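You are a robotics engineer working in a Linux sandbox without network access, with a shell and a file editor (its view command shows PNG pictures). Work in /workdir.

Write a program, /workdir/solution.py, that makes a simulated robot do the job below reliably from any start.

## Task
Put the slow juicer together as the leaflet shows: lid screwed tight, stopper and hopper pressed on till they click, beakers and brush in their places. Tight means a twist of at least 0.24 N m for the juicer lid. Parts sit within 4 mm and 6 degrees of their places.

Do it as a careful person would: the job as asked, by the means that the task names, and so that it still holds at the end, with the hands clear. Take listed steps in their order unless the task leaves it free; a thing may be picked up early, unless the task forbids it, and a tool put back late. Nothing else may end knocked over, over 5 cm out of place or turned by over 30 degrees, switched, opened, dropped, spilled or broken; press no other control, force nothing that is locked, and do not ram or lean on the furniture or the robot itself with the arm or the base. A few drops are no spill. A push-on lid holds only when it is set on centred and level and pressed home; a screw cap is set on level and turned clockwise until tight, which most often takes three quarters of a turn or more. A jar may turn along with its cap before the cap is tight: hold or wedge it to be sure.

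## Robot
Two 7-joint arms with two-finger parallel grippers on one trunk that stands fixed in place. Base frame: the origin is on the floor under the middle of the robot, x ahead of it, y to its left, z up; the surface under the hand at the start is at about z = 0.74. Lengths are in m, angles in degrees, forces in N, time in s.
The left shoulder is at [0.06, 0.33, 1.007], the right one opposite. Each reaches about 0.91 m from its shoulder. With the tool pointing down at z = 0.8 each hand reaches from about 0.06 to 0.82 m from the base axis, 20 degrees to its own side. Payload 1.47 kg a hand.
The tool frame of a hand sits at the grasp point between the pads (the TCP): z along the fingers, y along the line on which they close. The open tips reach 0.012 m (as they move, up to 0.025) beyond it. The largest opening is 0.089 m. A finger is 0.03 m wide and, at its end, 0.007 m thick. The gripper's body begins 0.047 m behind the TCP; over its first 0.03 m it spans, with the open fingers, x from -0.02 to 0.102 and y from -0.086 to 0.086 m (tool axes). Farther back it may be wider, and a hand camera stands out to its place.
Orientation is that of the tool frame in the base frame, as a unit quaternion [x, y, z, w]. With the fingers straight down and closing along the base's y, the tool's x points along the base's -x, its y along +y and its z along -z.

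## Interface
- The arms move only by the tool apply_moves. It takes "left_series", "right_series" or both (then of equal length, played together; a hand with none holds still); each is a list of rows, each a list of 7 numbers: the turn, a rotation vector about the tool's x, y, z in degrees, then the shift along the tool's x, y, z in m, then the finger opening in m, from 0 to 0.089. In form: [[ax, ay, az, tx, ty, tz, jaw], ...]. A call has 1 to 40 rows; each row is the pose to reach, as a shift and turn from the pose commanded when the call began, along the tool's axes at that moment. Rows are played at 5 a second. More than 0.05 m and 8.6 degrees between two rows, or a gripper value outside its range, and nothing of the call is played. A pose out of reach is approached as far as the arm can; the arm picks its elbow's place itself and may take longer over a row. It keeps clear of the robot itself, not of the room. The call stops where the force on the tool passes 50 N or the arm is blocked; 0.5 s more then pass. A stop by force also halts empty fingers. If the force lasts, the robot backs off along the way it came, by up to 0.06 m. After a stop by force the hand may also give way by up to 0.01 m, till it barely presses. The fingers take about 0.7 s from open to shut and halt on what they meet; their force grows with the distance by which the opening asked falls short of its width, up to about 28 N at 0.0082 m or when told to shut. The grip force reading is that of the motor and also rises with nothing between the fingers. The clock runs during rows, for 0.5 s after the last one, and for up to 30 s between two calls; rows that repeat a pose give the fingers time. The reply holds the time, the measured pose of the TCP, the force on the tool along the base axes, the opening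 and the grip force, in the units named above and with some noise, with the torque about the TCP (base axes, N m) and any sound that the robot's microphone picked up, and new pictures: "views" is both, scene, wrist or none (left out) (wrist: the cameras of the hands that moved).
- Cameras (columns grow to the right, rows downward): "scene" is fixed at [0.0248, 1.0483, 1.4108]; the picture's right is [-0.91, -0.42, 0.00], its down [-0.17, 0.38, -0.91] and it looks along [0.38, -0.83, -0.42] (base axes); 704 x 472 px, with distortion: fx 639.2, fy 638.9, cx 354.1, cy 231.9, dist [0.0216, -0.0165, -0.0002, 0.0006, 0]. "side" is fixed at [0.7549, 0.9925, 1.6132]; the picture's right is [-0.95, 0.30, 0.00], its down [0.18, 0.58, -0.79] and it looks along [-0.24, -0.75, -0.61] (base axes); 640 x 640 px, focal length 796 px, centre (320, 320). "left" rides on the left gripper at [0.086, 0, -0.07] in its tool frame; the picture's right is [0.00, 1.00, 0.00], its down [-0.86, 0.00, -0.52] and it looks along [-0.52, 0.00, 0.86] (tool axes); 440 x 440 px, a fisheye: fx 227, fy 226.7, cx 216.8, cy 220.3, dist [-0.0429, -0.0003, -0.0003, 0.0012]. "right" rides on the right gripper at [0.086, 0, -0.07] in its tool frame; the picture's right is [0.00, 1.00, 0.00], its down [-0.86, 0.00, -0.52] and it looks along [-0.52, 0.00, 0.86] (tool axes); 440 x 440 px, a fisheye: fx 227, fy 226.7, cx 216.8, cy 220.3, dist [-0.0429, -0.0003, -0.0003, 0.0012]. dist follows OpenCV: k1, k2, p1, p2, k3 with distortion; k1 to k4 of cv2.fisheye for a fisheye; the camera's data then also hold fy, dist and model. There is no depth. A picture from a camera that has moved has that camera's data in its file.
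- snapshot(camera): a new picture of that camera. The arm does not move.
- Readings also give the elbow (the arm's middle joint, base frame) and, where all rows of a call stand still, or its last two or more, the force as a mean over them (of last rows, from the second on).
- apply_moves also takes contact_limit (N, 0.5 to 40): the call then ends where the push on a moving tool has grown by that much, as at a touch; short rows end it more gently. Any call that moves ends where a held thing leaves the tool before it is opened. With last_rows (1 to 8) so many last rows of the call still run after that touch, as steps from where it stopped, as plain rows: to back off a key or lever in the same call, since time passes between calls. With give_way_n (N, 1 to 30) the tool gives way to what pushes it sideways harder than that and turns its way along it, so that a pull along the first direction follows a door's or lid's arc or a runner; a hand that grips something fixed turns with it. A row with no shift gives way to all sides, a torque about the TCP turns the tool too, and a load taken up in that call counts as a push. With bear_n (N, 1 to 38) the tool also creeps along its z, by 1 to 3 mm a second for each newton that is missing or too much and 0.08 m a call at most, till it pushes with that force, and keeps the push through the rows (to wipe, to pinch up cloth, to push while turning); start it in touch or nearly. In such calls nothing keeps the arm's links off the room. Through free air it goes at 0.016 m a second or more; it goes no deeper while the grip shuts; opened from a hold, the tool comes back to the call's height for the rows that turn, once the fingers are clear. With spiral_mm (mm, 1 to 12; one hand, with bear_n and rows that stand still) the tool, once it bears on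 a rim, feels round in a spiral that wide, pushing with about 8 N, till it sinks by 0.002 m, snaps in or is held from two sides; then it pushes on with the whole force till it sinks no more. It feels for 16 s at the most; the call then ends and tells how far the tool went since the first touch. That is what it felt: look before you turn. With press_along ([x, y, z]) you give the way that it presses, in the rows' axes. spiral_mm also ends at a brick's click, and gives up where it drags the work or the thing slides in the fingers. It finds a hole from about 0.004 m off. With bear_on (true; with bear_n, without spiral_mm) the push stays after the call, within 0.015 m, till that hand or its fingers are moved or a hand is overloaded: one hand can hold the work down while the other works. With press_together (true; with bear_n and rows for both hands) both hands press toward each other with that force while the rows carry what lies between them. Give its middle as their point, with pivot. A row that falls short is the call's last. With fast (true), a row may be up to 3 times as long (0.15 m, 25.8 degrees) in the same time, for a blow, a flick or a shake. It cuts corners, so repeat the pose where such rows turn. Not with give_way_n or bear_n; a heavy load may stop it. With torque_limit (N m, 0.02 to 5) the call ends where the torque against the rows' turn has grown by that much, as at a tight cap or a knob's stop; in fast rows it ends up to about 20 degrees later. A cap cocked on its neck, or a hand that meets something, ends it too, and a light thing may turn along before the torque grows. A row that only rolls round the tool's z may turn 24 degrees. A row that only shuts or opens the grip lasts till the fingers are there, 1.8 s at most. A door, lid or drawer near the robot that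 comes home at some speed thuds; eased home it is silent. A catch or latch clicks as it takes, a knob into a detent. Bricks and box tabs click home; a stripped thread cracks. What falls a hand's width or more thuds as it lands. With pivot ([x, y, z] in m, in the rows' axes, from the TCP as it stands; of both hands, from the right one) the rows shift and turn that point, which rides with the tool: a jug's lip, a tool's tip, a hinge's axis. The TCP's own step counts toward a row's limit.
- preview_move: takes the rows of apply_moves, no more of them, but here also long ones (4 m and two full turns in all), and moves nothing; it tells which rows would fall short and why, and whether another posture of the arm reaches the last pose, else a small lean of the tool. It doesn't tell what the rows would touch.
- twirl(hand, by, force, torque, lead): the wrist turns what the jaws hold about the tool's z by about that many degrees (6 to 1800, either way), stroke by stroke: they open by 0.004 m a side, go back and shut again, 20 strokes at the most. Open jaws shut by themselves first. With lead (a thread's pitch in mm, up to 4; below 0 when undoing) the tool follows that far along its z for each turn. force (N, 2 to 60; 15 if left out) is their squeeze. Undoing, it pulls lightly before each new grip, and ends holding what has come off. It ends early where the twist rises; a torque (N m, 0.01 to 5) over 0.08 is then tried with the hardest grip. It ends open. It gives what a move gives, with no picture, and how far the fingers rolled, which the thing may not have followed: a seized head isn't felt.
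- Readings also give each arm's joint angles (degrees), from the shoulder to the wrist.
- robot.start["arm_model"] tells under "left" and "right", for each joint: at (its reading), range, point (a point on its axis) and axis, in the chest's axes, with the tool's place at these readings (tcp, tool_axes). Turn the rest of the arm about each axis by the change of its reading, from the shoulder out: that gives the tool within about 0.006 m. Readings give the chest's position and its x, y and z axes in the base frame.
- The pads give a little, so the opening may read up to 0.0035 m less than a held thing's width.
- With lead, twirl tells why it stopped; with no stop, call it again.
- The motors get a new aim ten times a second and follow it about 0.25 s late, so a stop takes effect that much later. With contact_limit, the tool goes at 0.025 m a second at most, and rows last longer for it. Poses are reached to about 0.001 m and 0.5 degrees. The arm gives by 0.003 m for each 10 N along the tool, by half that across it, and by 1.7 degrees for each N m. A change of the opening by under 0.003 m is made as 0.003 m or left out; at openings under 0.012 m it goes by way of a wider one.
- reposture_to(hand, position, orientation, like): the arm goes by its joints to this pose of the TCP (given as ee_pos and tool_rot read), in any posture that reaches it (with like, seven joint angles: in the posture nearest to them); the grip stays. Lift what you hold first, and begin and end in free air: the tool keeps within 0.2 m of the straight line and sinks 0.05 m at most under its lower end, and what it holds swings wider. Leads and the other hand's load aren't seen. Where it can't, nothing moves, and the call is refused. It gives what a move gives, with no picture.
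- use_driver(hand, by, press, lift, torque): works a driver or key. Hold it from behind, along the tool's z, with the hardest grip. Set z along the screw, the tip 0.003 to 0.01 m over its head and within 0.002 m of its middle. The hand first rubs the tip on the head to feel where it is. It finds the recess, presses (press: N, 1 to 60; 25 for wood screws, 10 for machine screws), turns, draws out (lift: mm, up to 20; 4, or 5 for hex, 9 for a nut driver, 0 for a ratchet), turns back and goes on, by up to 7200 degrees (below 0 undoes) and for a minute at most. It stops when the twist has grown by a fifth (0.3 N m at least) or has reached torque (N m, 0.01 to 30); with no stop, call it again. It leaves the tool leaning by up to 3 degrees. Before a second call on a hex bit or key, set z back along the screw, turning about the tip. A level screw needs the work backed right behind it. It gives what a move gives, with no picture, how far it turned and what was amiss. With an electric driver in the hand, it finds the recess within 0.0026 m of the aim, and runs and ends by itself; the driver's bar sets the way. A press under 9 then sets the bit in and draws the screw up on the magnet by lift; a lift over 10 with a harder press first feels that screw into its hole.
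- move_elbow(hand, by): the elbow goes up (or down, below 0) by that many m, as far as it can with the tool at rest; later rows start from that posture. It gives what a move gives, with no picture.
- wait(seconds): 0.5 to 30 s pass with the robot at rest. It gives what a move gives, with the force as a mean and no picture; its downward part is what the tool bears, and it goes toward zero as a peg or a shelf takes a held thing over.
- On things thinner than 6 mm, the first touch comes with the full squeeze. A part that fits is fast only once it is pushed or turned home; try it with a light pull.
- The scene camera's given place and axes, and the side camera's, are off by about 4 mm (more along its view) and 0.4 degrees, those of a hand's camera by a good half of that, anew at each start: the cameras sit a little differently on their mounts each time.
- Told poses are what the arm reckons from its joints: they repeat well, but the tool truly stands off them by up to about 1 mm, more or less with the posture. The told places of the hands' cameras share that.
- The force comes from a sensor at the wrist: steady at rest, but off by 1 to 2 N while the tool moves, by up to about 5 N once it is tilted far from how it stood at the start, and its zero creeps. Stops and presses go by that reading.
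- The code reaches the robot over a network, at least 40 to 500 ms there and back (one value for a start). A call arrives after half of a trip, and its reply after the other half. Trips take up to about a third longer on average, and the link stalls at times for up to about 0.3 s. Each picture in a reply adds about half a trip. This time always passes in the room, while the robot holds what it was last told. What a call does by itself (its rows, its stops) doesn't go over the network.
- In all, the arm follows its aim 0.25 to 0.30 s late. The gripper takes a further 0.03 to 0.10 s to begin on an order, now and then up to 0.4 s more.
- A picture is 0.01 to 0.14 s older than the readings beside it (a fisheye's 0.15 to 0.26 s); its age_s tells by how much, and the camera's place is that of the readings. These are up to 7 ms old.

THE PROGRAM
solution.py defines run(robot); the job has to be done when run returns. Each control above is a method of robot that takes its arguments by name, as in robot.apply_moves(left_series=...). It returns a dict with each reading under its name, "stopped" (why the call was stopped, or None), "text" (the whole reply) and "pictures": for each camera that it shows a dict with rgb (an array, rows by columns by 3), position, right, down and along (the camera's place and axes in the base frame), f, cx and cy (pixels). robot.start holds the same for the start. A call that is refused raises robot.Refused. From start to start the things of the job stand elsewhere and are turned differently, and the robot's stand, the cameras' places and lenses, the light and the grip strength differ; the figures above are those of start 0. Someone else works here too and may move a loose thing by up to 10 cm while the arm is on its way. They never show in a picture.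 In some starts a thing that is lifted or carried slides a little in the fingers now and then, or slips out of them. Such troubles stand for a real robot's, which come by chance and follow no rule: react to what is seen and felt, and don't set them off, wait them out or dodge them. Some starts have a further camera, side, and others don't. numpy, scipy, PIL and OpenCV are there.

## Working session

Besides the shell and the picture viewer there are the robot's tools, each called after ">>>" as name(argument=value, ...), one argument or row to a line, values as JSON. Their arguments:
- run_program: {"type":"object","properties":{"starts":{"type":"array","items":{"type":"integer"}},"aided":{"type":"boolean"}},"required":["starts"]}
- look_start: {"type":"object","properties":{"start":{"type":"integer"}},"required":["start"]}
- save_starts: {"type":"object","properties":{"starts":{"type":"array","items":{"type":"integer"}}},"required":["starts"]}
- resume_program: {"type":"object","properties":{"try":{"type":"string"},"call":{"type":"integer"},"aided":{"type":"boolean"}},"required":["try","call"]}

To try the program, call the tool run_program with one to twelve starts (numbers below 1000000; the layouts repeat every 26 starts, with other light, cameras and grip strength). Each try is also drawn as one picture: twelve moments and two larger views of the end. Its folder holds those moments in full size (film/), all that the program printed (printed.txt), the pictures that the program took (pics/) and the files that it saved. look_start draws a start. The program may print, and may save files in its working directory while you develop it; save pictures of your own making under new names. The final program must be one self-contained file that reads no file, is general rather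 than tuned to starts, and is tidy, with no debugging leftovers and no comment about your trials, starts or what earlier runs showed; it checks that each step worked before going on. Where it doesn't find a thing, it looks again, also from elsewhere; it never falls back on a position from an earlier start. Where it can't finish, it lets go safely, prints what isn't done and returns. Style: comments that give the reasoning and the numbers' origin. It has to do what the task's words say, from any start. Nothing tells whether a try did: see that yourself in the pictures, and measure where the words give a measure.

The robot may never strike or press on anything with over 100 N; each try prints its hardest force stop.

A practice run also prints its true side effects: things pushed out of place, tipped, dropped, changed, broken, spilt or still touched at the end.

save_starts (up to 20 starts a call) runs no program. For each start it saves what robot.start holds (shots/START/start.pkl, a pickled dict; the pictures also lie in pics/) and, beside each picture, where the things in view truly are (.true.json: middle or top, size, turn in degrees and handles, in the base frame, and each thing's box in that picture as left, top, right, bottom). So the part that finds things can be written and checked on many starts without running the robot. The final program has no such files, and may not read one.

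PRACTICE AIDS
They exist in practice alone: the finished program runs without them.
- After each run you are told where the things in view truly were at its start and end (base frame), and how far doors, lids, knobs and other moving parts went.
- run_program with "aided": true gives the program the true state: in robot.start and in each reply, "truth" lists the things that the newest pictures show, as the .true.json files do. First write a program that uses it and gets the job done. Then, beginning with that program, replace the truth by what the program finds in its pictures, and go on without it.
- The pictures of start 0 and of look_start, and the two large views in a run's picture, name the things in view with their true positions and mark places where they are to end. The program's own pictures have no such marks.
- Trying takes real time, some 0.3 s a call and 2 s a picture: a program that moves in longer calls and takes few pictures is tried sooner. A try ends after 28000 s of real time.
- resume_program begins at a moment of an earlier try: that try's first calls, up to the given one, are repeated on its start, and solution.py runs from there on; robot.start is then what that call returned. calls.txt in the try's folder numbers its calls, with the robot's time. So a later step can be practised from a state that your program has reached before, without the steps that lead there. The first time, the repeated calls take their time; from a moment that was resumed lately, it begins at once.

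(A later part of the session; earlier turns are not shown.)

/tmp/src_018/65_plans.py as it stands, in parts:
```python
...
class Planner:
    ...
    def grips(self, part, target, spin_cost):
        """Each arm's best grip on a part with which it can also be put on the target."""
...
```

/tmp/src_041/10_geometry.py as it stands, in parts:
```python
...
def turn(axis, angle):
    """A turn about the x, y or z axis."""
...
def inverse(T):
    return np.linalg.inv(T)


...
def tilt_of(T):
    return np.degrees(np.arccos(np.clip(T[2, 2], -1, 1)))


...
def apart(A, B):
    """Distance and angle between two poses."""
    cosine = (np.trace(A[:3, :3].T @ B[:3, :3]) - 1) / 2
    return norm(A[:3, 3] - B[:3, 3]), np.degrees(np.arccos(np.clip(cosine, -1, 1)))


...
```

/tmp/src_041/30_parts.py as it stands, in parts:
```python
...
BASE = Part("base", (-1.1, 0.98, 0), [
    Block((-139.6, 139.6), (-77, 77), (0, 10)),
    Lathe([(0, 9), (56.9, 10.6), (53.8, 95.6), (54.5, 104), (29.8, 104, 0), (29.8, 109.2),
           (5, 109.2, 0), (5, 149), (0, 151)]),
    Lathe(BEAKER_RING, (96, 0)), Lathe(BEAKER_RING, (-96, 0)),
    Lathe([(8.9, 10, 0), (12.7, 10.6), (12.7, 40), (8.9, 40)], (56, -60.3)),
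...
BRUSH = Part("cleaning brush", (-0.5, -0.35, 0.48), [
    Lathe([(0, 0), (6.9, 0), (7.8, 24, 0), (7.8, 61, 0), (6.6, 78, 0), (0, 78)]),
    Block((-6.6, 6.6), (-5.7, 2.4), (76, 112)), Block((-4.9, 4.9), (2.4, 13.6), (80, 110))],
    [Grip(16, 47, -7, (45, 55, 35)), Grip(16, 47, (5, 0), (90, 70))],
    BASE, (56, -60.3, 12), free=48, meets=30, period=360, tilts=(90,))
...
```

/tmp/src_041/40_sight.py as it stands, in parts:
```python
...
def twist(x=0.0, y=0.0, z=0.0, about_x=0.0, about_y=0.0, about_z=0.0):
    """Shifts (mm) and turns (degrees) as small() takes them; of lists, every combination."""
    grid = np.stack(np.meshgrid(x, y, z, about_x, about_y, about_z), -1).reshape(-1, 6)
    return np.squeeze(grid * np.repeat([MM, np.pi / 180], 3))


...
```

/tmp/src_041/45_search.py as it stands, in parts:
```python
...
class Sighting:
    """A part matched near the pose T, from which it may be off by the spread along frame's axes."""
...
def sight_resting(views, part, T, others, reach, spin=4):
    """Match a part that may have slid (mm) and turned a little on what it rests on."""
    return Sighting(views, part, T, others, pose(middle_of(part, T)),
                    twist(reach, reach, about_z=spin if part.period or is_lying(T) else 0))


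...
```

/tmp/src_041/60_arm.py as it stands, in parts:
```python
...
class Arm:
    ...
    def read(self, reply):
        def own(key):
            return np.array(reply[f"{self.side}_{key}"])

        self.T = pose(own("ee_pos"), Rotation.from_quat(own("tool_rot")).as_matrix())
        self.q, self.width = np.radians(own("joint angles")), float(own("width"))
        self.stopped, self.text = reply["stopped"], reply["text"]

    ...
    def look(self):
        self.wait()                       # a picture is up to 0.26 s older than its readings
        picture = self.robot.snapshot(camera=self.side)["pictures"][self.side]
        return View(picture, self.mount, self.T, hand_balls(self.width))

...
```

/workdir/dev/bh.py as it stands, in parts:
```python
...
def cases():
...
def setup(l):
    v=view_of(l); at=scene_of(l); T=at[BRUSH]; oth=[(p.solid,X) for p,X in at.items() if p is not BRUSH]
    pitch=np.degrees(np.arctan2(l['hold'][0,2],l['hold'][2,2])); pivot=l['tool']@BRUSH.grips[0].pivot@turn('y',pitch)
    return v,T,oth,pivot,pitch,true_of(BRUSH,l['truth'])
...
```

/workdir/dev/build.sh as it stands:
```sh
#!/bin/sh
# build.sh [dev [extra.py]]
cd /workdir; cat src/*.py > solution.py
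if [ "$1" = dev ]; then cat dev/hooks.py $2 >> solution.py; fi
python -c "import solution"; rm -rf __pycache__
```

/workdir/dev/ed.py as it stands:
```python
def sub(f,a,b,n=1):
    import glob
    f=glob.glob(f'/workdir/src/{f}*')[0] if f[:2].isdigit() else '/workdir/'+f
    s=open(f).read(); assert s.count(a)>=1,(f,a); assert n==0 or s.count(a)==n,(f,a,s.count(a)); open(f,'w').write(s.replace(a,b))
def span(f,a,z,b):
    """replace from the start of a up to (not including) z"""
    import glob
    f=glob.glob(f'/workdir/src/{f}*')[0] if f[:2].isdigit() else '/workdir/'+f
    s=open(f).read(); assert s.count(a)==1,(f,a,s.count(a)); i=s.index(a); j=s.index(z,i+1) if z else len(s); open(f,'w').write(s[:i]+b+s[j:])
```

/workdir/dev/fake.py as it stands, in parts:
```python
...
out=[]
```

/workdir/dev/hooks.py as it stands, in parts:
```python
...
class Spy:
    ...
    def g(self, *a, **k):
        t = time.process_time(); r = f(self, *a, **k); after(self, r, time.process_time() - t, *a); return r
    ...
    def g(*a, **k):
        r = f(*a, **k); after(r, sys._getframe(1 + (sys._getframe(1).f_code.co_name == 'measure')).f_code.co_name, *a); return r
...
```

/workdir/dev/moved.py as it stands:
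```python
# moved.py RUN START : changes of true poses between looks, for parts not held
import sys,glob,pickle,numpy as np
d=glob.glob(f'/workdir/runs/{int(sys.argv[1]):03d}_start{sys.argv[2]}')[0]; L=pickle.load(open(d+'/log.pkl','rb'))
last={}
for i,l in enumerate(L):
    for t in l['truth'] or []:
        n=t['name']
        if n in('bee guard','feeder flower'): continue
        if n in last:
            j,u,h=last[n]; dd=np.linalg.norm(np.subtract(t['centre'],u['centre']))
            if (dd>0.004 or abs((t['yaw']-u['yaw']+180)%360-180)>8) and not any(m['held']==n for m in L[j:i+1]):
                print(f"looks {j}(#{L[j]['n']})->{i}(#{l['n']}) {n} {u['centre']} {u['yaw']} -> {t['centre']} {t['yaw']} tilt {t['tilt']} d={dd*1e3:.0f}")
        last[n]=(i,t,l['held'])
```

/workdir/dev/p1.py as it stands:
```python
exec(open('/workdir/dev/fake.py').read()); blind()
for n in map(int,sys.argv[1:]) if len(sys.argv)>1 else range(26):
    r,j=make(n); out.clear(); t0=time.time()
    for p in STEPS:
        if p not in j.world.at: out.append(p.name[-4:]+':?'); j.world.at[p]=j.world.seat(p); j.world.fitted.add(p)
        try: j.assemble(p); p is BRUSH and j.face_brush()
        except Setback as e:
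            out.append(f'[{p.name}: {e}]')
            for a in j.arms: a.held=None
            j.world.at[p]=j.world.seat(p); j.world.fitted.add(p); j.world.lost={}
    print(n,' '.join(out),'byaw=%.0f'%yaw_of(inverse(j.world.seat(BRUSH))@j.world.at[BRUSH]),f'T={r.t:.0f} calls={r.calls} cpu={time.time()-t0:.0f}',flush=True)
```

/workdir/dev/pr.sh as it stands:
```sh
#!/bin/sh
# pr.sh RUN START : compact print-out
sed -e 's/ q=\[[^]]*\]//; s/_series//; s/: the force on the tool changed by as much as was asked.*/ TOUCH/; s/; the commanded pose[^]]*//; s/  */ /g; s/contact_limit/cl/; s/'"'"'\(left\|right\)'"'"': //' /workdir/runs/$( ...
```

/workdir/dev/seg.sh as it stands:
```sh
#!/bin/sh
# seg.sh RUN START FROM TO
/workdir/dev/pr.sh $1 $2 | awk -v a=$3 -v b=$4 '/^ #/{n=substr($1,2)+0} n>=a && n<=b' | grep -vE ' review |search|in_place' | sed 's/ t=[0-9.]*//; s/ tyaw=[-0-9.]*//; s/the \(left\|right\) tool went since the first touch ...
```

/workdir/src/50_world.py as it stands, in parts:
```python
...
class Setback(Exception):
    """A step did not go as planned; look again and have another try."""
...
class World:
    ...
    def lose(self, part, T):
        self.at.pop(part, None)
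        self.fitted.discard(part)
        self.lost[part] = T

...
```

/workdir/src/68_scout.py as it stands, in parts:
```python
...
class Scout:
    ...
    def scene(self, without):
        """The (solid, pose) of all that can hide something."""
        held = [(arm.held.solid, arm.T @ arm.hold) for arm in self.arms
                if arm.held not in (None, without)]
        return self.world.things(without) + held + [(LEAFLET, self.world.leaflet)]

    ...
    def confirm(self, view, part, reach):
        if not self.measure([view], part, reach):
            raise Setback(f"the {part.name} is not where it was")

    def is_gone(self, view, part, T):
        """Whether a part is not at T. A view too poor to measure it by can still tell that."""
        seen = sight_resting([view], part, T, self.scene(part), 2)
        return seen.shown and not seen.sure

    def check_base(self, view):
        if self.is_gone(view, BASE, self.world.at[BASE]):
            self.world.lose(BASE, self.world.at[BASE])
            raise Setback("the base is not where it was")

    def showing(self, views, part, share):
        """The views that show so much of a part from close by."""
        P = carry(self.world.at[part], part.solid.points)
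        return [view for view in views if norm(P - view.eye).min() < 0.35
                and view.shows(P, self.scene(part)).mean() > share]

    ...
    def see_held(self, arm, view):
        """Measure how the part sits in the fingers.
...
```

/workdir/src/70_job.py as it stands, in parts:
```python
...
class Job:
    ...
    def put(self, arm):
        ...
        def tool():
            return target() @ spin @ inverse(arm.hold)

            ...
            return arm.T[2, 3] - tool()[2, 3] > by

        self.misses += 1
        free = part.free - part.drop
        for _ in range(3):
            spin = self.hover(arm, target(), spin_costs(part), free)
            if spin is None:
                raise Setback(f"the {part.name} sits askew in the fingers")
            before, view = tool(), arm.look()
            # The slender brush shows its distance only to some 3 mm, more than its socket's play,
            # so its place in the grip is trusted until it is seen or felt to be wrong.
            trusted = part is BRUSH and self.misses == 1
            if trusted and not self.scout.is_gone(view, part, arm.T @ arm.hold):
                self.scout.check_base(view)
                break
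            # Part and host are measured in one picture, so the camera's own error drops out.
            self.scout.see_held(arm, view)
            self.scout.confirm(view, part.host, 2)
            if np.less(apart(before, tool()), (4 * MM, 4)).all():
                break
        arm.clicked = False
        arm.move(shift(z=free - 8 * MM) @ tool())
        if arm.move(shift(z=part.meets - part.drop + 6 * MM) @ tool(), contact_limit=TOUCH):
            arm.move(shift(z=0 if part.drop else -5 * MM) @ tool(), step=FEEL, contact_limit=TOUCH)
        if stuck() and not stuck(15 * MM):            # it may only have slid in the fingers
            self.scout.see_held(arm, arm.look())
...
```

```bash
cd /workdir && export OMP_NUM_THREADS=1; cat > /tmp/bh4.py <<'E'
exec(open('/workdir/dev/bh.py').read())
from types import SimpleNamespace as NS
angles=(0,14,-14,22,-22,35,-35); G=[]
for run,l in cases():
    v,T,oth,pivot,pitch,t=setup(l); g=[]
    sc=Scout(None,[],None); sc.scene=lambda p:oth
    for a in angles:
        X=pivot@turn('y',a)@inverse(pivot)@T; h=inverse(l['tool'])@X
        arm=NS(held=BRUSH,grip=BRUSH.grips[0],hold=h,T=l['tool']); sc.see_held(arm,v)
        near=Sighting([v],BRUSH,X,oth,pivot,twist(0.8,0.8,0.5,0,1,2))
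        g.append((apart(h,arm.hold)[1],tilt_of(l['tool']@arm.hold),100*near.score))
    G.append(g)
G=np.array(G)
for i,a in enumerate(angles): print(a,'change',np.percentile(G[:,i,0],[0,20,50,80,100]),'left',np.percentile(G[:,i,1],[20,50,80]),'near',np.percentile(G[:,i,2],[0,20,50,80,100]))
E
timeout 570 python /tmp/bh4.py
```

```text
0 change [0.3 1.  1.7 3.2 8.6] left [0.3 0.7 1.6] near [46.6 54.9 59.9 66.9 75.1]
14 change [ 1.9  6.6  8.3 13.7 16.5] left [0.7 6.  8.1] near [18.6 45.3 49.1 55.8 68.6]
-14 change [ 0.9 12.  13.3 14.2 18.3] left [0.5 1.7 3.2] near [15.9 34.  44.8 51.7 64.9]
22 change [ 0.   7.9 13.3 18.8 23.2] left [ 3.7  8.8 14.5] near [ 7.8 26.6 45.7 53.6 64. ]
-22 change [ 0.  18.3 20.  21.8 27.5] left [0.6 2.6 4.4] near [-0.4 23.5 38.2 49.4 58.2]
35 change [ 3.2 13.2 16.6 23.2 36.8] left [11.9 18.9 23.1] near [ 6.6 24.4 37.7 41.  49.5]
-35 change [ 0.7 24.3 30.4 34.2 36.2] left [ 1.   4.6 10.7] near [-2.2 20.9 31.4 38.9 51.5]
```

```bash
cd /workdir && export OMP_NUM_THREADS=1 && python - <<'E'
exec(open('/workdir/dev/ed.py').read())
span('68','    def is_gone(','    def showing(','''    def check_base(self, view):
        """A corner of the base is too little to measure it by, but it shows if it has moved."""
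        T = self.world.at[BASE]
        seen = sight_resting([view], BASE, T, self.scene(BASE), 2)
        if seen.shown and not seen.sure:
            self.world.lose(BASE, T)
            raise Setback("the base is not where it was")

''')
span('70','            before, view = tool(), arm.look()','            self.scout.confirm(view, part.host, 2)','''            before, hold, view = tool(), arm.hold, arm.look()
            self.scout.see_held(arm, view)
            # The slender brush shows its tilt only to 9 degrees, more than its socket's play, so
            # its place in the grip is trusted until it is plainly seen or felt to be wrong.
            if part is BRUSH and self.misses == 1 and apart(hold, arm.hold)[1] < 9:
                arm.hold = hold
                self.scout.check_base(view)
                break
            # Part and host are measured in one picture, so the camera's own error drops out.
''')
E
timeout 300 python dev/p1.py 0 | tail -3 | cut -c1-200; dev/build.sh dev
```

```text
0 jui:r0/0 pul:r0/0 sie:l0/2 bow:l0/1 sto:l15/4 fra:r0/3 con:r0/2 aug:r15/3 lid:r0/0 hop:l35/0 pus:r30/2 bru:l55/5 turnH-90 byaw=0 T=413 calls=239 cpu=15
```

>>> run_program(
  starts=[318,319,320,315,323],
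  aided=true,
)

```text
start 318: the program ran to its end; ended at 933 s after 417 calls; force stops 0; side effects: none; picture: runs/047_start318/film.png
truly, at the start (base frame, m): juicer base middle [0.603, -0.027, 0.815], turned -93.0 degrees; juice beaker middle [0.421, 0.136, 0.775], turned -96.0 degrees; pulp beaker middle [0.403, -0.254, 0.775], turned -39.0 degrees; foam sieve middle [0.369, 0.029, 0.753], turned -7.0 degrees; juicing bowl middle [0.573, 0.27, 0.771], turned -99.0 degrees; wiper frame middle [0.559, -0.323, 0.77], turned 61.0 degrees; strainer cone middle [0.38, -0.12, 0.775], turned 82.0 degrees; auger middle [0.743, -0.1, 0.782], turned -84.0 degrees; food pusher middle [0.752, -0.237, 0.788], turned 79.0 degrees; cleaning brush middle [0.476, -0.033, 0.748], turned 3.0 degrees; spout stopper middle [0.764, -0.016, 0.751], turned 172.0 degrees; juicer lid middle [0.709, -0.417, 0.787], turned 1.0 degrees; juicer hopper middle [0.723, 0.189, 0.761], turned 97.0 degrees
truly, at the end (base frame, m): juicer base middle [0.603, -0.027, 0.815], turned -93.0 degrees; juice beaker middle [0.608, 0.068, 0.787], turned -111.0 degrees; pulp beaker middle [0.598, -0.123, 0.787], turned -25.0 degrees; foam sieve middle [0.608, 0.068, 0.817], turned -15.0 degrees; juicing bowl middle [0.614, -0.026, 0.876], turned -93.0 degrees; wiper frame middle [0.603, -0.026, 0.888], turned 88.0 degrees; strainer cone middle [0.604, -0.027, 0.893], turned 86.0 degrees; auger middle [0.604, -0.029, 0.903], turned -90.0 degrees; food pusher middle [0.605, -0.027, 0.998], turned 76.0 degrees; cleaning brush middle [0.543, -0.081, 0.808], turned -93.0 degrees; spout stopper middle [0.608, 0.047, 0.878], turned 139.0 degrees; juicer lid middle [0.604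, -0.027, 0.944], turned -153.0 degrees; juicer hopper middle [0.604, -0.027, 0.999], turned 93.0 degrees; feeder flower middle [0.485, 0.415, 0.746], turned -44.0 degrees; feeder flower middle [0.485, 0.485, 0.746], turned -67.0 degrees; bee guard middle [0.555, 0.415, 0.748], turned 90.0 degrees

start 319: the program ran to its end; ended at 1095 s after 478 calls; force stops 0; side effects: none; picture: runs/047_start319/film.png
truly, at the start (base frame, m): juicer base middle [0.584, -0.028, 0.815], turned -89.0 degrees; juice beaker middle [0.311, 0.173, 0.775], turned 51.0 degrees; pulp beaker middle [0.564, -0.342, 0.775], turned 103.0 degrees; foam sieve middle [0.367, -0.034, 0.753], turned -170.0 degrees; juicing bowl middle [0.55, 0.268, 0.771], turned -93.0 degrees; wiper frame middle [0.335, -0.337, 0.77], turned -126.0 degrees; strainer cone middle [0.49, -0.232, 0.775], turned 86.0 degrees; auger middle [0.751, 0.08, 0.782], turned -168.0 degrees; food pusher middle [0.741, -0.216, 0.788], turned -11.0 degrees; cleaning brush middle [0.447, -0.092, 0.748], turned -7.0 degrees; spout stopper middle [0.726, -0.041, 0.751], turned 17.0 degrees; juicer lid middle [0.756, -0.379, 0.787], turned 93.0 degrees; juicer hopper middle [0.72, 0.232, 0.761], turned 93.0 degrees
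truly, at the end (base frame, m): juicer base middle [0.584, -0.028, 0.815], turned -89.0 degrees; juice beaker middle [0.582, 0.067, 0.787], turned 75.0 degrees; pulp beaker middle [0.586, -0.124, 0.787], turned 102.0 degrees; foam sieve middle [0.583, 0.067, 0.817], turned -170.0 degrees; juicing bowl middle [0.595, -0.026, 0.876], turned -88.0 degrees; wiper frame middle [0.586, -0.028, 0.888], turned -89.0 degrees; strainer cone middle [0.584, -0.028, 0.893], turned 82.0 degrees; auger middle [0.583, -0.029, 0.903], turned -174.0 degrees; food pusher middle [0.586, -0.027, 0.998], turned -8.0 degrees; cleaning brush middle [0.529, -0.085, 0.808], turned -90.0 degrees; spout stopper middle [0.583, 0.047, 0.878], turned 8.0 degrees; juicer lid middle [0.585, -0.027, 0.944], turned -92.0 degrees; juicer hopper middle [0.585, -0.027, 0.999], turned 92.0 degrees; feeder flower middle [0.485, 0.415, 0.746], turned -44.0 degrees; bee guard middle [0.625, 0.415, 0.748], turned 90.0 degrees

start 320: the program ran to its end; ended at 838 s after 310 calls; force stops 0; side effects: sj brush is still touched; picture: runs/047_start320/film.png
truly, at the start (base frame, m): juicer base middle [0.592, -0.04, 0.815], turned -91.0 degrees; juice beaker middle [0.47, 0.147, 0.775], turned 89.0 degrees; pulp beaker middle [0.445, -0.193, 0.775], turned 55.0 degrees; foam sieve middle [0.372, 0.037, 0.753], turned 46.0 degrees; juicing bowl middle [0.686, 0.285, 0.771], turned -95.0 degrees; wiper frame middle [0.482, -0.363, 0.77], turned 151.0 degrees; strainer cone middle [0.669, -0.256, 0.775], turned -170.0 degrees; auger middle [0.751, -0.114, 0.782], turned 65.0 degrees; food pusher middle [0.847, -0.295, 0.788], turned 93.0 degrees; cleaning brush middle [0.438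, -0.076, 0.748], turned -20.0 degrees; spout stopper middle [0.548, 0.171, 0.751], turned -49.0 degrees; juicer lid middle [0.66, -0.394, 0.787], turned 77.0 degrees; juicer hopper middle [0.334, 0.22, 0.761], turned -159.0 degrees; feeder flower middle [0.485, 0.415, 0.746], turned -44.0 degrees; bee guard middle [0.555, 0.415, 0.748], turned 90.0 degrees; bee guard middle [0.625, 0.415, 0.748], turned 90.0 degrees
truly, at the end (base frame, m): juicer base middle [0.592, -0.04, 0.815], turned -91.0 degrees; juice beaker middle [0.594, 0.056, 0.787], turned 74.0 degrees; pulp beaker middle [0.591, -0.136, 0.787], turned 79.0 degrees; foam sieve middle [0.595, 0.057, 0.817], turned 28.0 degrees; juicing bowl middle [0.601, -0.04, 0.876], turned -91.0 degrees; wiper frame middle [0.591, -0.041, 0.888], turned -178.0 degrees; strainer cone middle [0.592, -0.041, 0.893], turned -168.0 degrees; auger middle [0.592, -0.039, 0.903], turned 69.0 degrees; food pusher middle [0.592, -0.041, 0.998], turned 91.0 degrees; cleaning brush middle [0.295, -0.326, 1.021], turned 180.0 degrees; spout stopper middle [0.592, 0.033, 0.878], turned -47.0 degrees; juicer lid middle [0.592, -0.041, 0.944], turned -96.0 degrees; juicer hopper middle [0.592, -0.041, 0.999], turned 168.0 degrees; feeder flower middle [0.485, 0.415, 0.746], turned -44.0 degrees; feeder flower middle [0.485, 0.485, 0.746], turned -67.0 degrees; bee guard middle [0.555, 0.415, 0.748], turned 90.0 degrees

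start 315: the program ran to its end; ended at 746 s after 347 calls; force stops 0; side effects: none; picture: runs/047_start315/film.png
truly, at the start (base frame, m): juicer base middle [0.594, -0.018, 0.815], turned -90.0 degrees; juice beaker middle [0.309, 0.176, 0.775], turned 174.0 degrees; pulp beaker middle [0.587, -0.221, 0.775], turned 118.0 degrees; foam sieve middle [0.424, 0.2, 0.753], turned -132.0 degrees; juicing bowl middle [0.614, 0.255, 0.771], turned -83.0 degrees; wiper frame middle [0.463, -0.38, 0.77], turned 85.0 degrees; strainer cone middle [0.306, -0.194, 0.775], turned 51.0 degrees; auger middle [0.743, -0.169, 0.782], turned 13.0 degrees; food pusher middle [0.609, -0.353, 0.788], turned -167.0 degrees; cleaning brush middle [0.426, -0.009, 0.748], turned 34.0 degrees; spout stopper middle [0.72, 0.076, 0.751], turned -80.0 degrees; juicer lid middle [0.802, -0.373, 0.787], turned -95.0 degrees; juicer hopper middle [0.751, 0.2, 0.761], turned 91.0 degrees
truly, at the end (base frame, m): juicer base middle [0.594, -0.018, 0.815], turned -90.0 degrees; juice beaker middle [0.594, 0.078, 0.787], turned -163.0 degrees; pulp beaker middle [0.595, -0.114, 0.787], turned 116.0 degrees; foam sieve middle [0.594, 0.078, 0.817], turned -145.0 degrees; juicing bowl middle [0.605, -0.017, 0.876], turned -89.0 degrees; wiper frame middle [0.594, -0.018, 0.888], turned -2.0 degrees; strainer cone middle [0.594, -0.019, 0.893], turned 49.0 degrees; auger middle [0.596, -0.018, 0.903], turned 14.0 degrees; food pusher middle [0.596, -0.018, 0.998], turned -167.0 degrees; cleaning brush middle [0.538, -0.075, 0.808], turned -91.0 degrees; spout stopper middle [0.594, 0.056, 0.878], turned -107.0 degrees; juicer lid middle [0.595, -0.018, 0.945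], turned 134.0 degrees; juicer hopper middle [0.595, -0.018, 0.999], turned 89.0 degrees; feeder flower middle [0.485, 0.415, 0.746], turned -44.0 degrees; feeder flower middle [0.485, 0.485, 0.746], turned -67.0 degrees; bee guard middle [0.555, 0.415, 0.748], turned 90.0 degrees

start 323: the program ran to its end; ended at 945 s after 398 calls; force stops 0; side effects: none; picture: runs/047_start323/film.png
truly, at the start (base frame, m): juicer base middle [0.576, -0.012, 0.815], turned -91.0 degrees; juice beaker middle [0.355, 0.077, 0.775], turned 124.0 degrees; pulp beaker middle [0.329, -0.124, 0.775], turned -164.0 degrees; foam sieve middle [0.429, 0.278, 0.753], turned -67.0 degrees; juicing bowl middle [0.654, 0.284, 0.771], turned -96.0 degrees; wiper frame middle [0.302, -0.326, 0.77], turned 5.0 degrees; strainer cone middle [0.59, -0.278, 0.775], turned -77.0 degrees; auger middle [0.712, -0.169, 0.782], turned -74.0 degrees; food pusher middle [0.733, -0.283, 0.788], turned -140.0 degrees; cleaning brush middle [0.431, -0.085, 0.748], turned 27.0 degrees; spout stopper middle [0.693, 0.13, 0.751], turned 177.0 degrees; juicer lid middle [0.652, -0.411, 0.787], turned 83.0 degrees; juicer hopper middle [0.726, 0.023, 0.761], turned 84.0 degrees; feeder flower middle [0.485, 0.415, 0.746], turned -44.0 degrees; bee guard middle [0.555, 0.415, 0.748], turned 90.0 degrees; bee guard middle [0.625, 0.415, 0.748], turned 90.0 degrees
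truly, at the end (base frame, m): juicer base middle [0.55, 0.038, 0.815], turned -90.0 degrees; juice beaker middle [0.551, 0.133, 0.787], turned 98.0 degrees; pulp beaker middle [0.549, -0.059, 0.787], turned -170.0 degrees; foam sieve middle [0.551, 0.133, 0.817], turned -80.0 degrees; juicing bowl middle [0.56, 0.039, 0.876], turned -90.0 degrees; wiper frame middle [0.549, 0.039, 0.888], turned -87.0 degrees; strainer cone middle [0.549, 0.037, 0.893], turned -76.0 degrees; auger middle [0.55, 0.036, 0.903], turned -76.0 degrees; food pusher middle [0.55, 0.038, 0.998], turned -140.0 degrees; cleaning brush middle [0.492, -0.019, 0.808], turned -91.0 degrees; spout stopper middle [0.55, 0.111, 0.878], turned 164.0 degrees; juicer lid middle [0.55, 0.037, 0.944], turned -59.0 degrees; juicer hopper middle [0.55, 0.037, 0.999], turned 87.0 degrees; feeder flower middle [0.485, 0.415, 0.746], turned -44.0 degrees; feeder flower middle [0.485, 0.485, 0.746], turned -67.0 degrees; bee guard middle [0.555, 0.415, 0.748], turned 90.0 degrees
```

```bash
cd /workdir; export OMP_NUM_THREADS=1; for s in 318 319 320 315 323; do echo "== $s"; awk '/^    #/{n=$1} /^(Setback|Traceback|REFUSED|Not done|The juicer|[A-Za-z]*Error)/{print n, substr($0,1,110)}' runs/047_start$s/printed.txt | sed 's/Setback: //' | uniq -c | tr -s ' ' | tr '\n' ';'; echo; done; python dev/moved.py 47 323 | head -3 | cut -c1-160; dev/seg.sh 47 320 286 312 | cut -c1-200 | uniq -c | head -60
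```

```text
== 318
 1 #155 the fingers missed the wiper frame; 1 #158 the wiper frame is not where it was; 1 #347 the cleaning brush does not go down; 1 #415 The juicer is put together.;
== 319
 1 #116 the spout stopper is not where it was; 1 #147 the spout stopper is not where it was; 1 #180 the spout stopper had to be drawn clear; 1 #208 the spout stopper had to be drawn clear; 1 #476 The juicer is put together.;
== 320
 2 #300 the cleaning brush sits askew in the fingers; 11 #300 no way to set the cleaning brush down; 1 #308 Not done: cleaning brush;
== 315
 1 #345 The juicer is put together.;
== 323
 1 #30 the base is not where it was; 2 #194 the wiper frame sits askew in the fingers; 1 #396 The juicer is put together.;
looks 7(#27)->8(#31) juicer base [0.576, -0.012, 0.815] -91.0 -> [0.55, 0.038, 0.815] -90.0 tilt 0 d=56
looks 49(#278)->50(#285) juicer lid [0.551, 0.038, 0.947] 121.0 -> [0.551, 0.038, 0.944] -59.0 tilt 0 d=3
looks 63(#364)->64(#380) cleaning brush [0.489, -0.014, 0.808] 0.0 -> [0.492, -0.019, 0.808] -91.0 tilt 0 d=6
      1  #286 apply r p=[ 567.1 -55.4 1089.4] F=[0.4, -0.2, 0.5] M=[0.01, 0.09, 0.03] w=36.0 {1} 
      1  #287 repos r p=[ 443.8 -121.8 1388.8] F=[0.4, -0.1, 0.1] M=[0.01, 0.06, 0.03] w=36.0 {} 
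      1  #288 repos r p=[ 432.3 26.2 1006.9] F=[0.2, 0.8, 0.0] M=[-0.1, 0.04, 0.06] w=36.0 {} 
      1  #289 repos r p=[ 422.1 -121.5 882.4] F=[0.7, -0.1, 0.7] M=[-0.04, 0.11, 0.07] w=36.0 {} 
      1  #290 wait r p=[ 422. -121.1 882.6] F=[0.7, -0.2, 0.6] M=[-0.02, 0.11, 0.08] w=36.0 {} 
      1  check_base base s=0.77 n=518 c=[591.5 -40.4 814.5] yaw=-90.8 tilt=0.0 | err=[-0.5 -0.4 -0.5] ttilt=0
      1  confirm cleaning brush s=0.52 n=141 c=[444.7 -81.1 747.8] yaw=-114.6 tilt=90.0 | err=[ 6.7 -5.1 -0.2] ttilt=90
      1  #292 apply r p=[ 422.4 -120.7 802. ] F=[0.4, -0.2, 0.7] M=[-0.05, 0.09, 0.05] w=36.0 {5, 'cl': 6} 
      1  #293 wait r p=[ 422.3 -120.7 802.1] F=[0.4, -0.1, 0.7] M=[-0.05, 0.09, 0.05] w=36.0 {} 
      1  confirm cleaning brush s=0.48 n=187 c=[448.1 -81.6 747.8] yaw=-113.2 tilt=90.0 | err=[10.1 -5.6 -0.2] ttilt=90
      1  #295 apply r p=[439.5 -92.1 770.1] F=[0.6, -0.1, 0.6] M=[-0.05, 0.1, 0.08] w=36.0 {4, 'cl': 6} 
      1  #296 apply r p=[439.4 -92.3 770.1] F=[0.7, -0.1, 0.6] M=[-0.04, 0.09, 0.07] w=15.8 {1} 
      1  #297 apply r p=[439.5 -92.1 805.4] F=[0.6, -0.1, 0.3] M=[-0.04, 0.09, 0.06] w=15.8 {6} 
      1  #298 apply r p=[ 477.3 -96.6 1033. ] F=[0.3, 0.6, -0.4] M=[-0.08, 0.05, 0.03] w=15.8 {40, 'cl': 8} 
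      1  #299 apply r p=[ 509.2 -100.6 869.1] F=[1.0, -0.3, 0.9] M=[0.01, 0.22, 0.06] w=15.8 {35, 'cl': 8} 
      1  #300 wait r p=[ 509.1 -100.6 869.3] F=[0.8, -0.4, 0.7] M=[0.03, 0.19, 0.07] w=15.8 {} 
      1  swung cleaning brush s=0.38 n=166 UNSURE c=[529.8 -92.9 855.4] yaw=13.5 tilt=1.0 | err=[-1.2 6.1 1.4] ttilt=179 d=1.9
      1  swung cleaning brush s=0.51 n=94 c=[528. -93.6 866.5] yaw=13.7 tilt=54.0 | err=[-3. 5.4 12.5] ttilt=179 d=1.9
      1  swung cleaning brush s=0.46 n=115 c=[529.1 -93. 863.6] yaw=14.2 tilt=36.3 | err=[-1.9 6. 9.6] ttilt=179 d=1.2
      1  swung cleaning brush s=0.44 n=137 c=[530.7 -93.2 859.6] yaw=11.7 tilt=17.8 | err=[-0.3 5.8 5.6] ttilt=179 d=2.5
      1  swung cleaning brush s=0.31 n=170 UNSURE c=[528.6 -93.4 852.6] yaw=14.5 tilt=18.2 | err=[-2.4 5.6 -1.4] ttilt=179 d=1.8
      1  swung cleaning brush s=0.29 n=153 UNSURE c=[526.9 -92.1 858.9] yaw=8.6 tilt=27.5 | err=[-4.1 6.9 4.9] ttilt=179 d=9.6
      1  swung cleaning brush s=0.28 n=147 UNSURE c=[523.5 -92.9 860. ] yaw=9.8 tilt=39.7 | err=[-7.5 6.1 6. ] ttilt=179 d=10.8
      1  confirm base s=0.68 n=570 c=[591.5 -39.8 814.5] yaw=-91.0 tilt=0.0 | err=[-0.5 0.2 -0.5] ttilt=0
      2 Setback: the cleaning brush sits askew in the fingers
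     11 Setback: no way to set the cleaning brush down
      1  #302 apply r p=[ 509. -100.3 897.6] F=[0.7, -0.3, 0.6] M=[0.02, 0.16, 0.04] w=15.8 {2} 
      1  #303 repos r p=[ 472.8 -117.8 947.7] F=[0.9, -0.2, 0.7] M=[0.01, 0.2, 0.04] w=15.8 {} 
      1  #304 repos r p=[ 473. -117.9 1098.1] F=[0.8, -0.1, 0.5] M=[0.01, 0.15, 0.03] w=15.8 {} 
      1  #305 repos r p=[ 495.7 -103.5 920.7] F=[0.5, 0.0, 0.0] M=[-0.01, 0.07, 0.01] w=15.8 {} 
      1  #306 repos r p=[484.6 -92.8 956.8] F=[0.0, 0.3, -0.1] M=[-0.04, 0.01, 0.02] w=15.8 {} 
      1  #307 repos r p=[ 333. -257.1 1347.4] F=[0.5, 0.1, 0.2] M=[0.0, 0.06, 0.01] w=15.8 {} 
      1  #308 repos r p=[ 300.3 -330.1 1047. ] F=[0.4, 0.1, -0.1] M=[-0.01, 0.07, 0.0] w=15.8 {} 
      1 Not done: cleaning brush
      1 cpu 68.506451905
      1  
```

```bash
cd /workdir && sed -n 1,215p src/65_plans.py
```

```text
# ---------------------------------------------------------------------------
# Choosing an arm, a grip and a posture
# ---------------------------------------------------------------------------

BACK = 0.045                              # this far back along its fingers a hand is off any part
LOW = 0.035                               # how high a part is carried over the bare table
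PULLS = np.vstack([far * SPINS[:, :3, 0] for far in (0.07, 0.16)])     # out of a tight spot
SET_DOWN = 5 * MM                         # a part put aside may drop so far, to spare the fingers

Option = namedtuple("Option", "cost arm index q grip", defaults=[None])


def visits(tools, jaw, rise=0.0):
    """For each tool pose a hand's way: down from aloft, in along its fingers, and straight up."""
    back = tools @ shift(z=-BACK)
    return np.stack([aloft(back, hand_balls(jaw)), back, tools, shift(z=rise) @ tools], 1)


def rise_from(part, T):
    """How far a part has to go straight up from T; on the juicer, first out of what it is in."""
    return LOW + part.free * (part.solid.lowest(T) > TABLE + 8 * MM)


def spin_costs(part):
    """What it costs to put a part on its seat turned by each of AROUND from the leaflet's way.

    The bowl's lug fits one way only. The others would fit any way; the brush can be turned later.
    """
    off = np.abs(wrap(AROUND, part.period or 1))
    costs = {BOWL: np.where(off, np.inf, 0), WIPER: np.where(off, 4, 0), BRUSH: off / 60}
    return costs.get(part, 0 * off)


def aside_costs(part, place):
    """The same for a place on the table, where no spout or bristle may point down."""
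    return np.where(part.solid.lowest(place @ SPINS) > TABLE - 1.5 * MM, 0, np.inf)


class Planner:
    def __init__(self, world, arms):
        self.world, self.arms = world, arms
        self.random = np.random.default_rng(0)
        # So that tries at a step differ: the postures begun in, and chance added to all costs.
        self.tried, self.whim = [], 0.0

    def hand_cost(self, part, paths, jaw, last_jaw):
        """How tight these ways past a part are for the hand; infinite where it has no room."""
        palm = self.world.hand_gap(paths[:, 2], PALM_BALLS).clip(None, 0.02)
        fingers = np.where(palm > 3 * MM, AMPLE, 0)
        for k in range(paths.shape[1] - 1, 0, -1):
            live = fingers > 0
            poses = np.linspace(paths[live, k - 1], paths[live, k], 4, axis=1)
            balls = hand_balls(last_jaw if k == paths.shape[1] - 1 else jaw)
            gaps = self.world.hand_gap(poses, balls, part).min(1)
            fingers[live] = np.minimum(fingers[live], gaps)
        return np.where(fingers > 0.3 * MM,
                        2 * (1 - fingers.clip(None, 0.01) / 0.01) + 2 * (1 - palm / 0.02), np.inf)

    def grip_visits(self, part, grip, T, tools):
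        paths = visits(tools, grip.open, rise_from(part, T))
        return paths, self.hand_cost(part, paths, grip.open, grip.width)

    def touch_visits(self, part, touches):
        paths = visits(self.world.at[part] @ touches.tools, touches.jaw)
        return paths, self.hand_cost(part, paths, touches.jaw, touches.jaw) + touches.rank

    def reach(self, arm, paths, cost, other=None):
        q, cost = arm.reach(paths, cost, other)
        repeats = sum(norm(q - before) < 0.3 for by, before in self.tried if by is arm)
        return q, cost + 2 * repeats + self.whim * self.random.random(len(cost))

    def options(self, paths, cost, arms, other=None):
        """The paths that one of these arms can follow, best first."""
        found = []
        for arm in arms:
            q, costs = self.reach(arm, paths, cost, other)
            costs += 0.1 * norm(q - arm.q)
            found += [Option(costs[k], arm, k, q[k]) for k in np.flatnonzero(np.isfinite(costs))]
        return sorted(found, key=lambda option: option.cost)

    def access(self, part, T):
        """For each arm and grip, the postures and costs of its tool poses on a part at T."""
        found = {}
        for order, grip in enumerate(part.grips):
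            paths, cost = self.grip_visits(part, grip, T, T @ grip.tools)
            for arm in self.arms:
                found[arm, grip] = self.reach(arm, paths, cost + grip.rank / 2 + 1.5 * order)
        return found

    def link(self, here, there, spin_cost):
        """The best Option with which a part can be taken in one place and let go in another."""
        found, sides = [], len(AROUND)
        for (arm, grip), (q0, cost0) in here.items():
            # A grip arrives in the same style, from any side at the cost of that spin.
            (q1, cost1), each = there[arm, grip], np.arange(len(q0))[:, None]
            onward = each // sides * sides + (each + np.arange(sides)) % sides
            swing = norm(q1[onward] - q0[:, None])      # over half a turn, rows go the wrong way
            cost = np.where(grip.takes, cost0, np.inf) + 0.1 * norm(q0 - arm.q) + np.min(
                cost1[onward] + spin_cost + 0.3 * swing + 4 * (swing > 2.8), 1)
            found.append(Option(cost.min(), arm, cost.argmin(), q0[cost.argmin()], grip))
        return min(found, key=lambda option: option.cost)

    def first_move(self, part):
        """How to take a part, and where to set it down for a new grip if no one grip will do."""
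        world = self.world
        places = [world.at[part], *world.places_aside(part)]

        @cache
        def access(k, rise):
            return self.access(part, shift(z=rise) @ (world.seat(part) if k is None else places[k]))

        @cache
        def move(a, b):
            if b is None:
                return self.link(access(a, 0), access(b, part.proud + part.drop), spin_costs(part))
            return self.link(access(a, 0), access(b, SET_DOWN), aside_costs(part, places[b]))

        ways = [(0.0, [0])]
        for _ in range(3):
            ended = [(cost + move(way[-1], None).cost, way) for cost, way in ways]
            cost, way = min(ended, default=(np.inf, []))
            if cost < np.inf:
                return (move(0, way[1]), places[way[1]]) if way[1:] else (move(0, None), None)
            ways = [(cost + move(way[-1], k).cost, way + [k]) for cost, way in ways
                    for k in range(1, len(places)) if move(way[-1], k).cost < np.inf]
        return None, None

    def pull_cost(self, part, pull):
        """How hard a part would be to take after a level shift; infinite if that is blocked."""
        world, T = self.world, self.world.at[part]
        swept = carry(T, part.solid.points) + 5 * MM * UP + np.linspace(0, pull, 10)[:, None]

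        def meets(*without):
            gaps = world.gaps(swept, 0, *without).min(1)
            return gaps.min() < min(gaps[0], 3 * MM) - 2 * MM

        if meets(*(set(world.at) - world.fitted)):    # loose parts would only be pushed along
            return np.inf
        easiest = min(cost[grip.takes].min()
                      for (_, grip), (_, cost) in self.access(part, pose(pull) @ T).items())
        off_middle = norm((middle_of(part, T) + pull)[:2] - (0.45, 0))      # both hands reach there
        return min(easiest, 14) + 10 * meets(part) + 20 * off_middle

    def rakes(self, part, count=30000):
        """Ways, drawn by lot, for shut fingertips to come down behind a part and draw it clear."""
        T, lot, tips = self.world.at[part], self.random, finger_balls(0)
        low, middle, tips = part.solid.lowest(T), middle_of(part, T), tips[tips[:, 2] > 0.01]
        cost = np.array([self.pull_cost(part, pull) for pull in PULLS])
        k = lot.choice(np.flatnonzero(cost <= cost.min() + 12), count)
        behind, beside, up, side, lean, spin = lot.uniform(
            (0, -4 * MM, 2 * MM, 0, 0, 0),
            (part.solid.size + 0.03, 4 * MM, middle[2] - low + 5 * MM, 360, 60, 360), (count, 6)).T
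        tools = np.tile(np.eye(4), (count, 1, 1))
        attitudes = Rotation.from_euler("ZYZ", np.c_[side, lean, spin], degrees=True)
        along = unit(PULLS[k])
        tools[:, :3, :3] = attitudes.as_matrix()
        tools[:, :3, 3] = middle - behind[:, None] * along + beside[:, None] * np.cross(UP, along)
        tools = tools @ POINT_DOWN @ shift(z=-tip_depth(0))
        tools[:, 2, 3] += low + up - underside(tools, tips)
        # Within a short way it has to be the tips that meet the part.
        ahead = carry(tools, tips[:, :3]) + 0.014 * along[:, None]
        meet = np.flatnonzero(part.solid.distance(carry(inverse(T), ahead)).min(1) < 0)
        live = meet[self.world.hand_gap(tools[meet], hand_balls(0)) > 1 * MM][:600]
        ends = tools[live]
        ends[:, :3, 3] += PULLS[k[live]]
        paths = np.hstack([visits(tools[live], 0)[:, :3], visits(ends, 0)[:, 2::-1]])
        awkward = lean / 30 + 100 * (up + abs(beside))          # best is upright, low and central
        return paths, self.hand_cost(part, paths, 0, 0) + (cost[k] + awkward)[live]

    def low_ways(self, start, goal, balls):
        """Ways between two tool poses, each as low as is clear, and their costs.

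        A part that slips takes least harm from a short fall on the bare table, far from its edge.
        """
        share = np.linspace(0, 1, 22)
        straight = np.array([between(start, goal, s) for s in share])
        across = np.outer(np.sin(np.pi * share), [*np.cross(UP, (goal - start)[:3, 3]), 0, 0, 0])
        ways = np.array([small(bulge * across) @ straight for bulge in (0, 0.2, -0.2, 0.45, -0.45)])
        if abs(yaw := yaw_of(goal @ inverse(start))) > 120:     # the wrist may need the long way
            others = small(twist(about_z=-np.sign(yaw) * 360 * share)) @ ways
            others[..., 3] = ways[..., 3]
            ways = np.vstack([ways, others])
        gone = np.cumsum(norm(np.diff(ways[..., :2, 3], axis=1, prepend=ways[:, :1, :2, 3])), 1)
        ramps = 2 * np.abs(gone[:, None] - gone[..., None])
        at_start, at_goal = self.world.hand_gap(np.array([start, goal]), balls) - 3 * MM
        need = np.minimum(at_start + 0.2 * gone, at_goal + 0.2 * (gone[:, -1:] - gone))
        need = need.clip(None, 0.025)                           # less only close to a tight end
        depth = ways[..., 2, 3] - underside(ways, balls)
        least = np.full(depth.shape, TABLE + LOW)
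        least[:, [0, -1]] = underside(np.array([start, goal]), balls)
        height, tight = np.zeros(depth.shape), np.zeros(depth.shape, bool)
        for _ in range(30):
            before, height = height, np.max(least[:, None] - ramps, 2)
            ways[..., 2, 3], risen = height + depth, height > before
            if not risen.any():
                break
            tight[risen] = self.world.hand_gap(ways[risen], balls) < need[risen]
            least[tight] = height[tight] + 0.012
        risk = 0.05 + height - TABLE + 3 * np.maximum(0, 0.3 - ways[..., 0, 3])
        return ways, np.where(tight.any(1), np.inf, 30 * risk.mean(1) * gone[:, -1])

    def carriage(self, arm, paths, cost, choices):
        """The path to go on with after a carry, and the low way to its beginning, if any."""
        found, balls = [], arm.balls()
        turns = np.array([apart(arm.aim, path[0])[1] for path in paths])
        for k in sorted(choices, key=lambda k: cost[k] + turns[k] / 90):
            ways, risk = self.low_ways(arm.aim, paths[k, 0], balls)
            onward = np.hstack([ways, np.tile(paths[k], (len(ways), 1, 1, 1))])
            strain = arm.follow(np.tile(arm.q, (len(ways), 1)), onward)
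            j = np.argmin(risk + strain)
            if risk[j] + strain[j] < np.inf:
                total = cost[k] + turns[k] / 90 + risk[j] + strain[j]
                found.append((total, k, [*ways[j], paths[k, 0]]))
```

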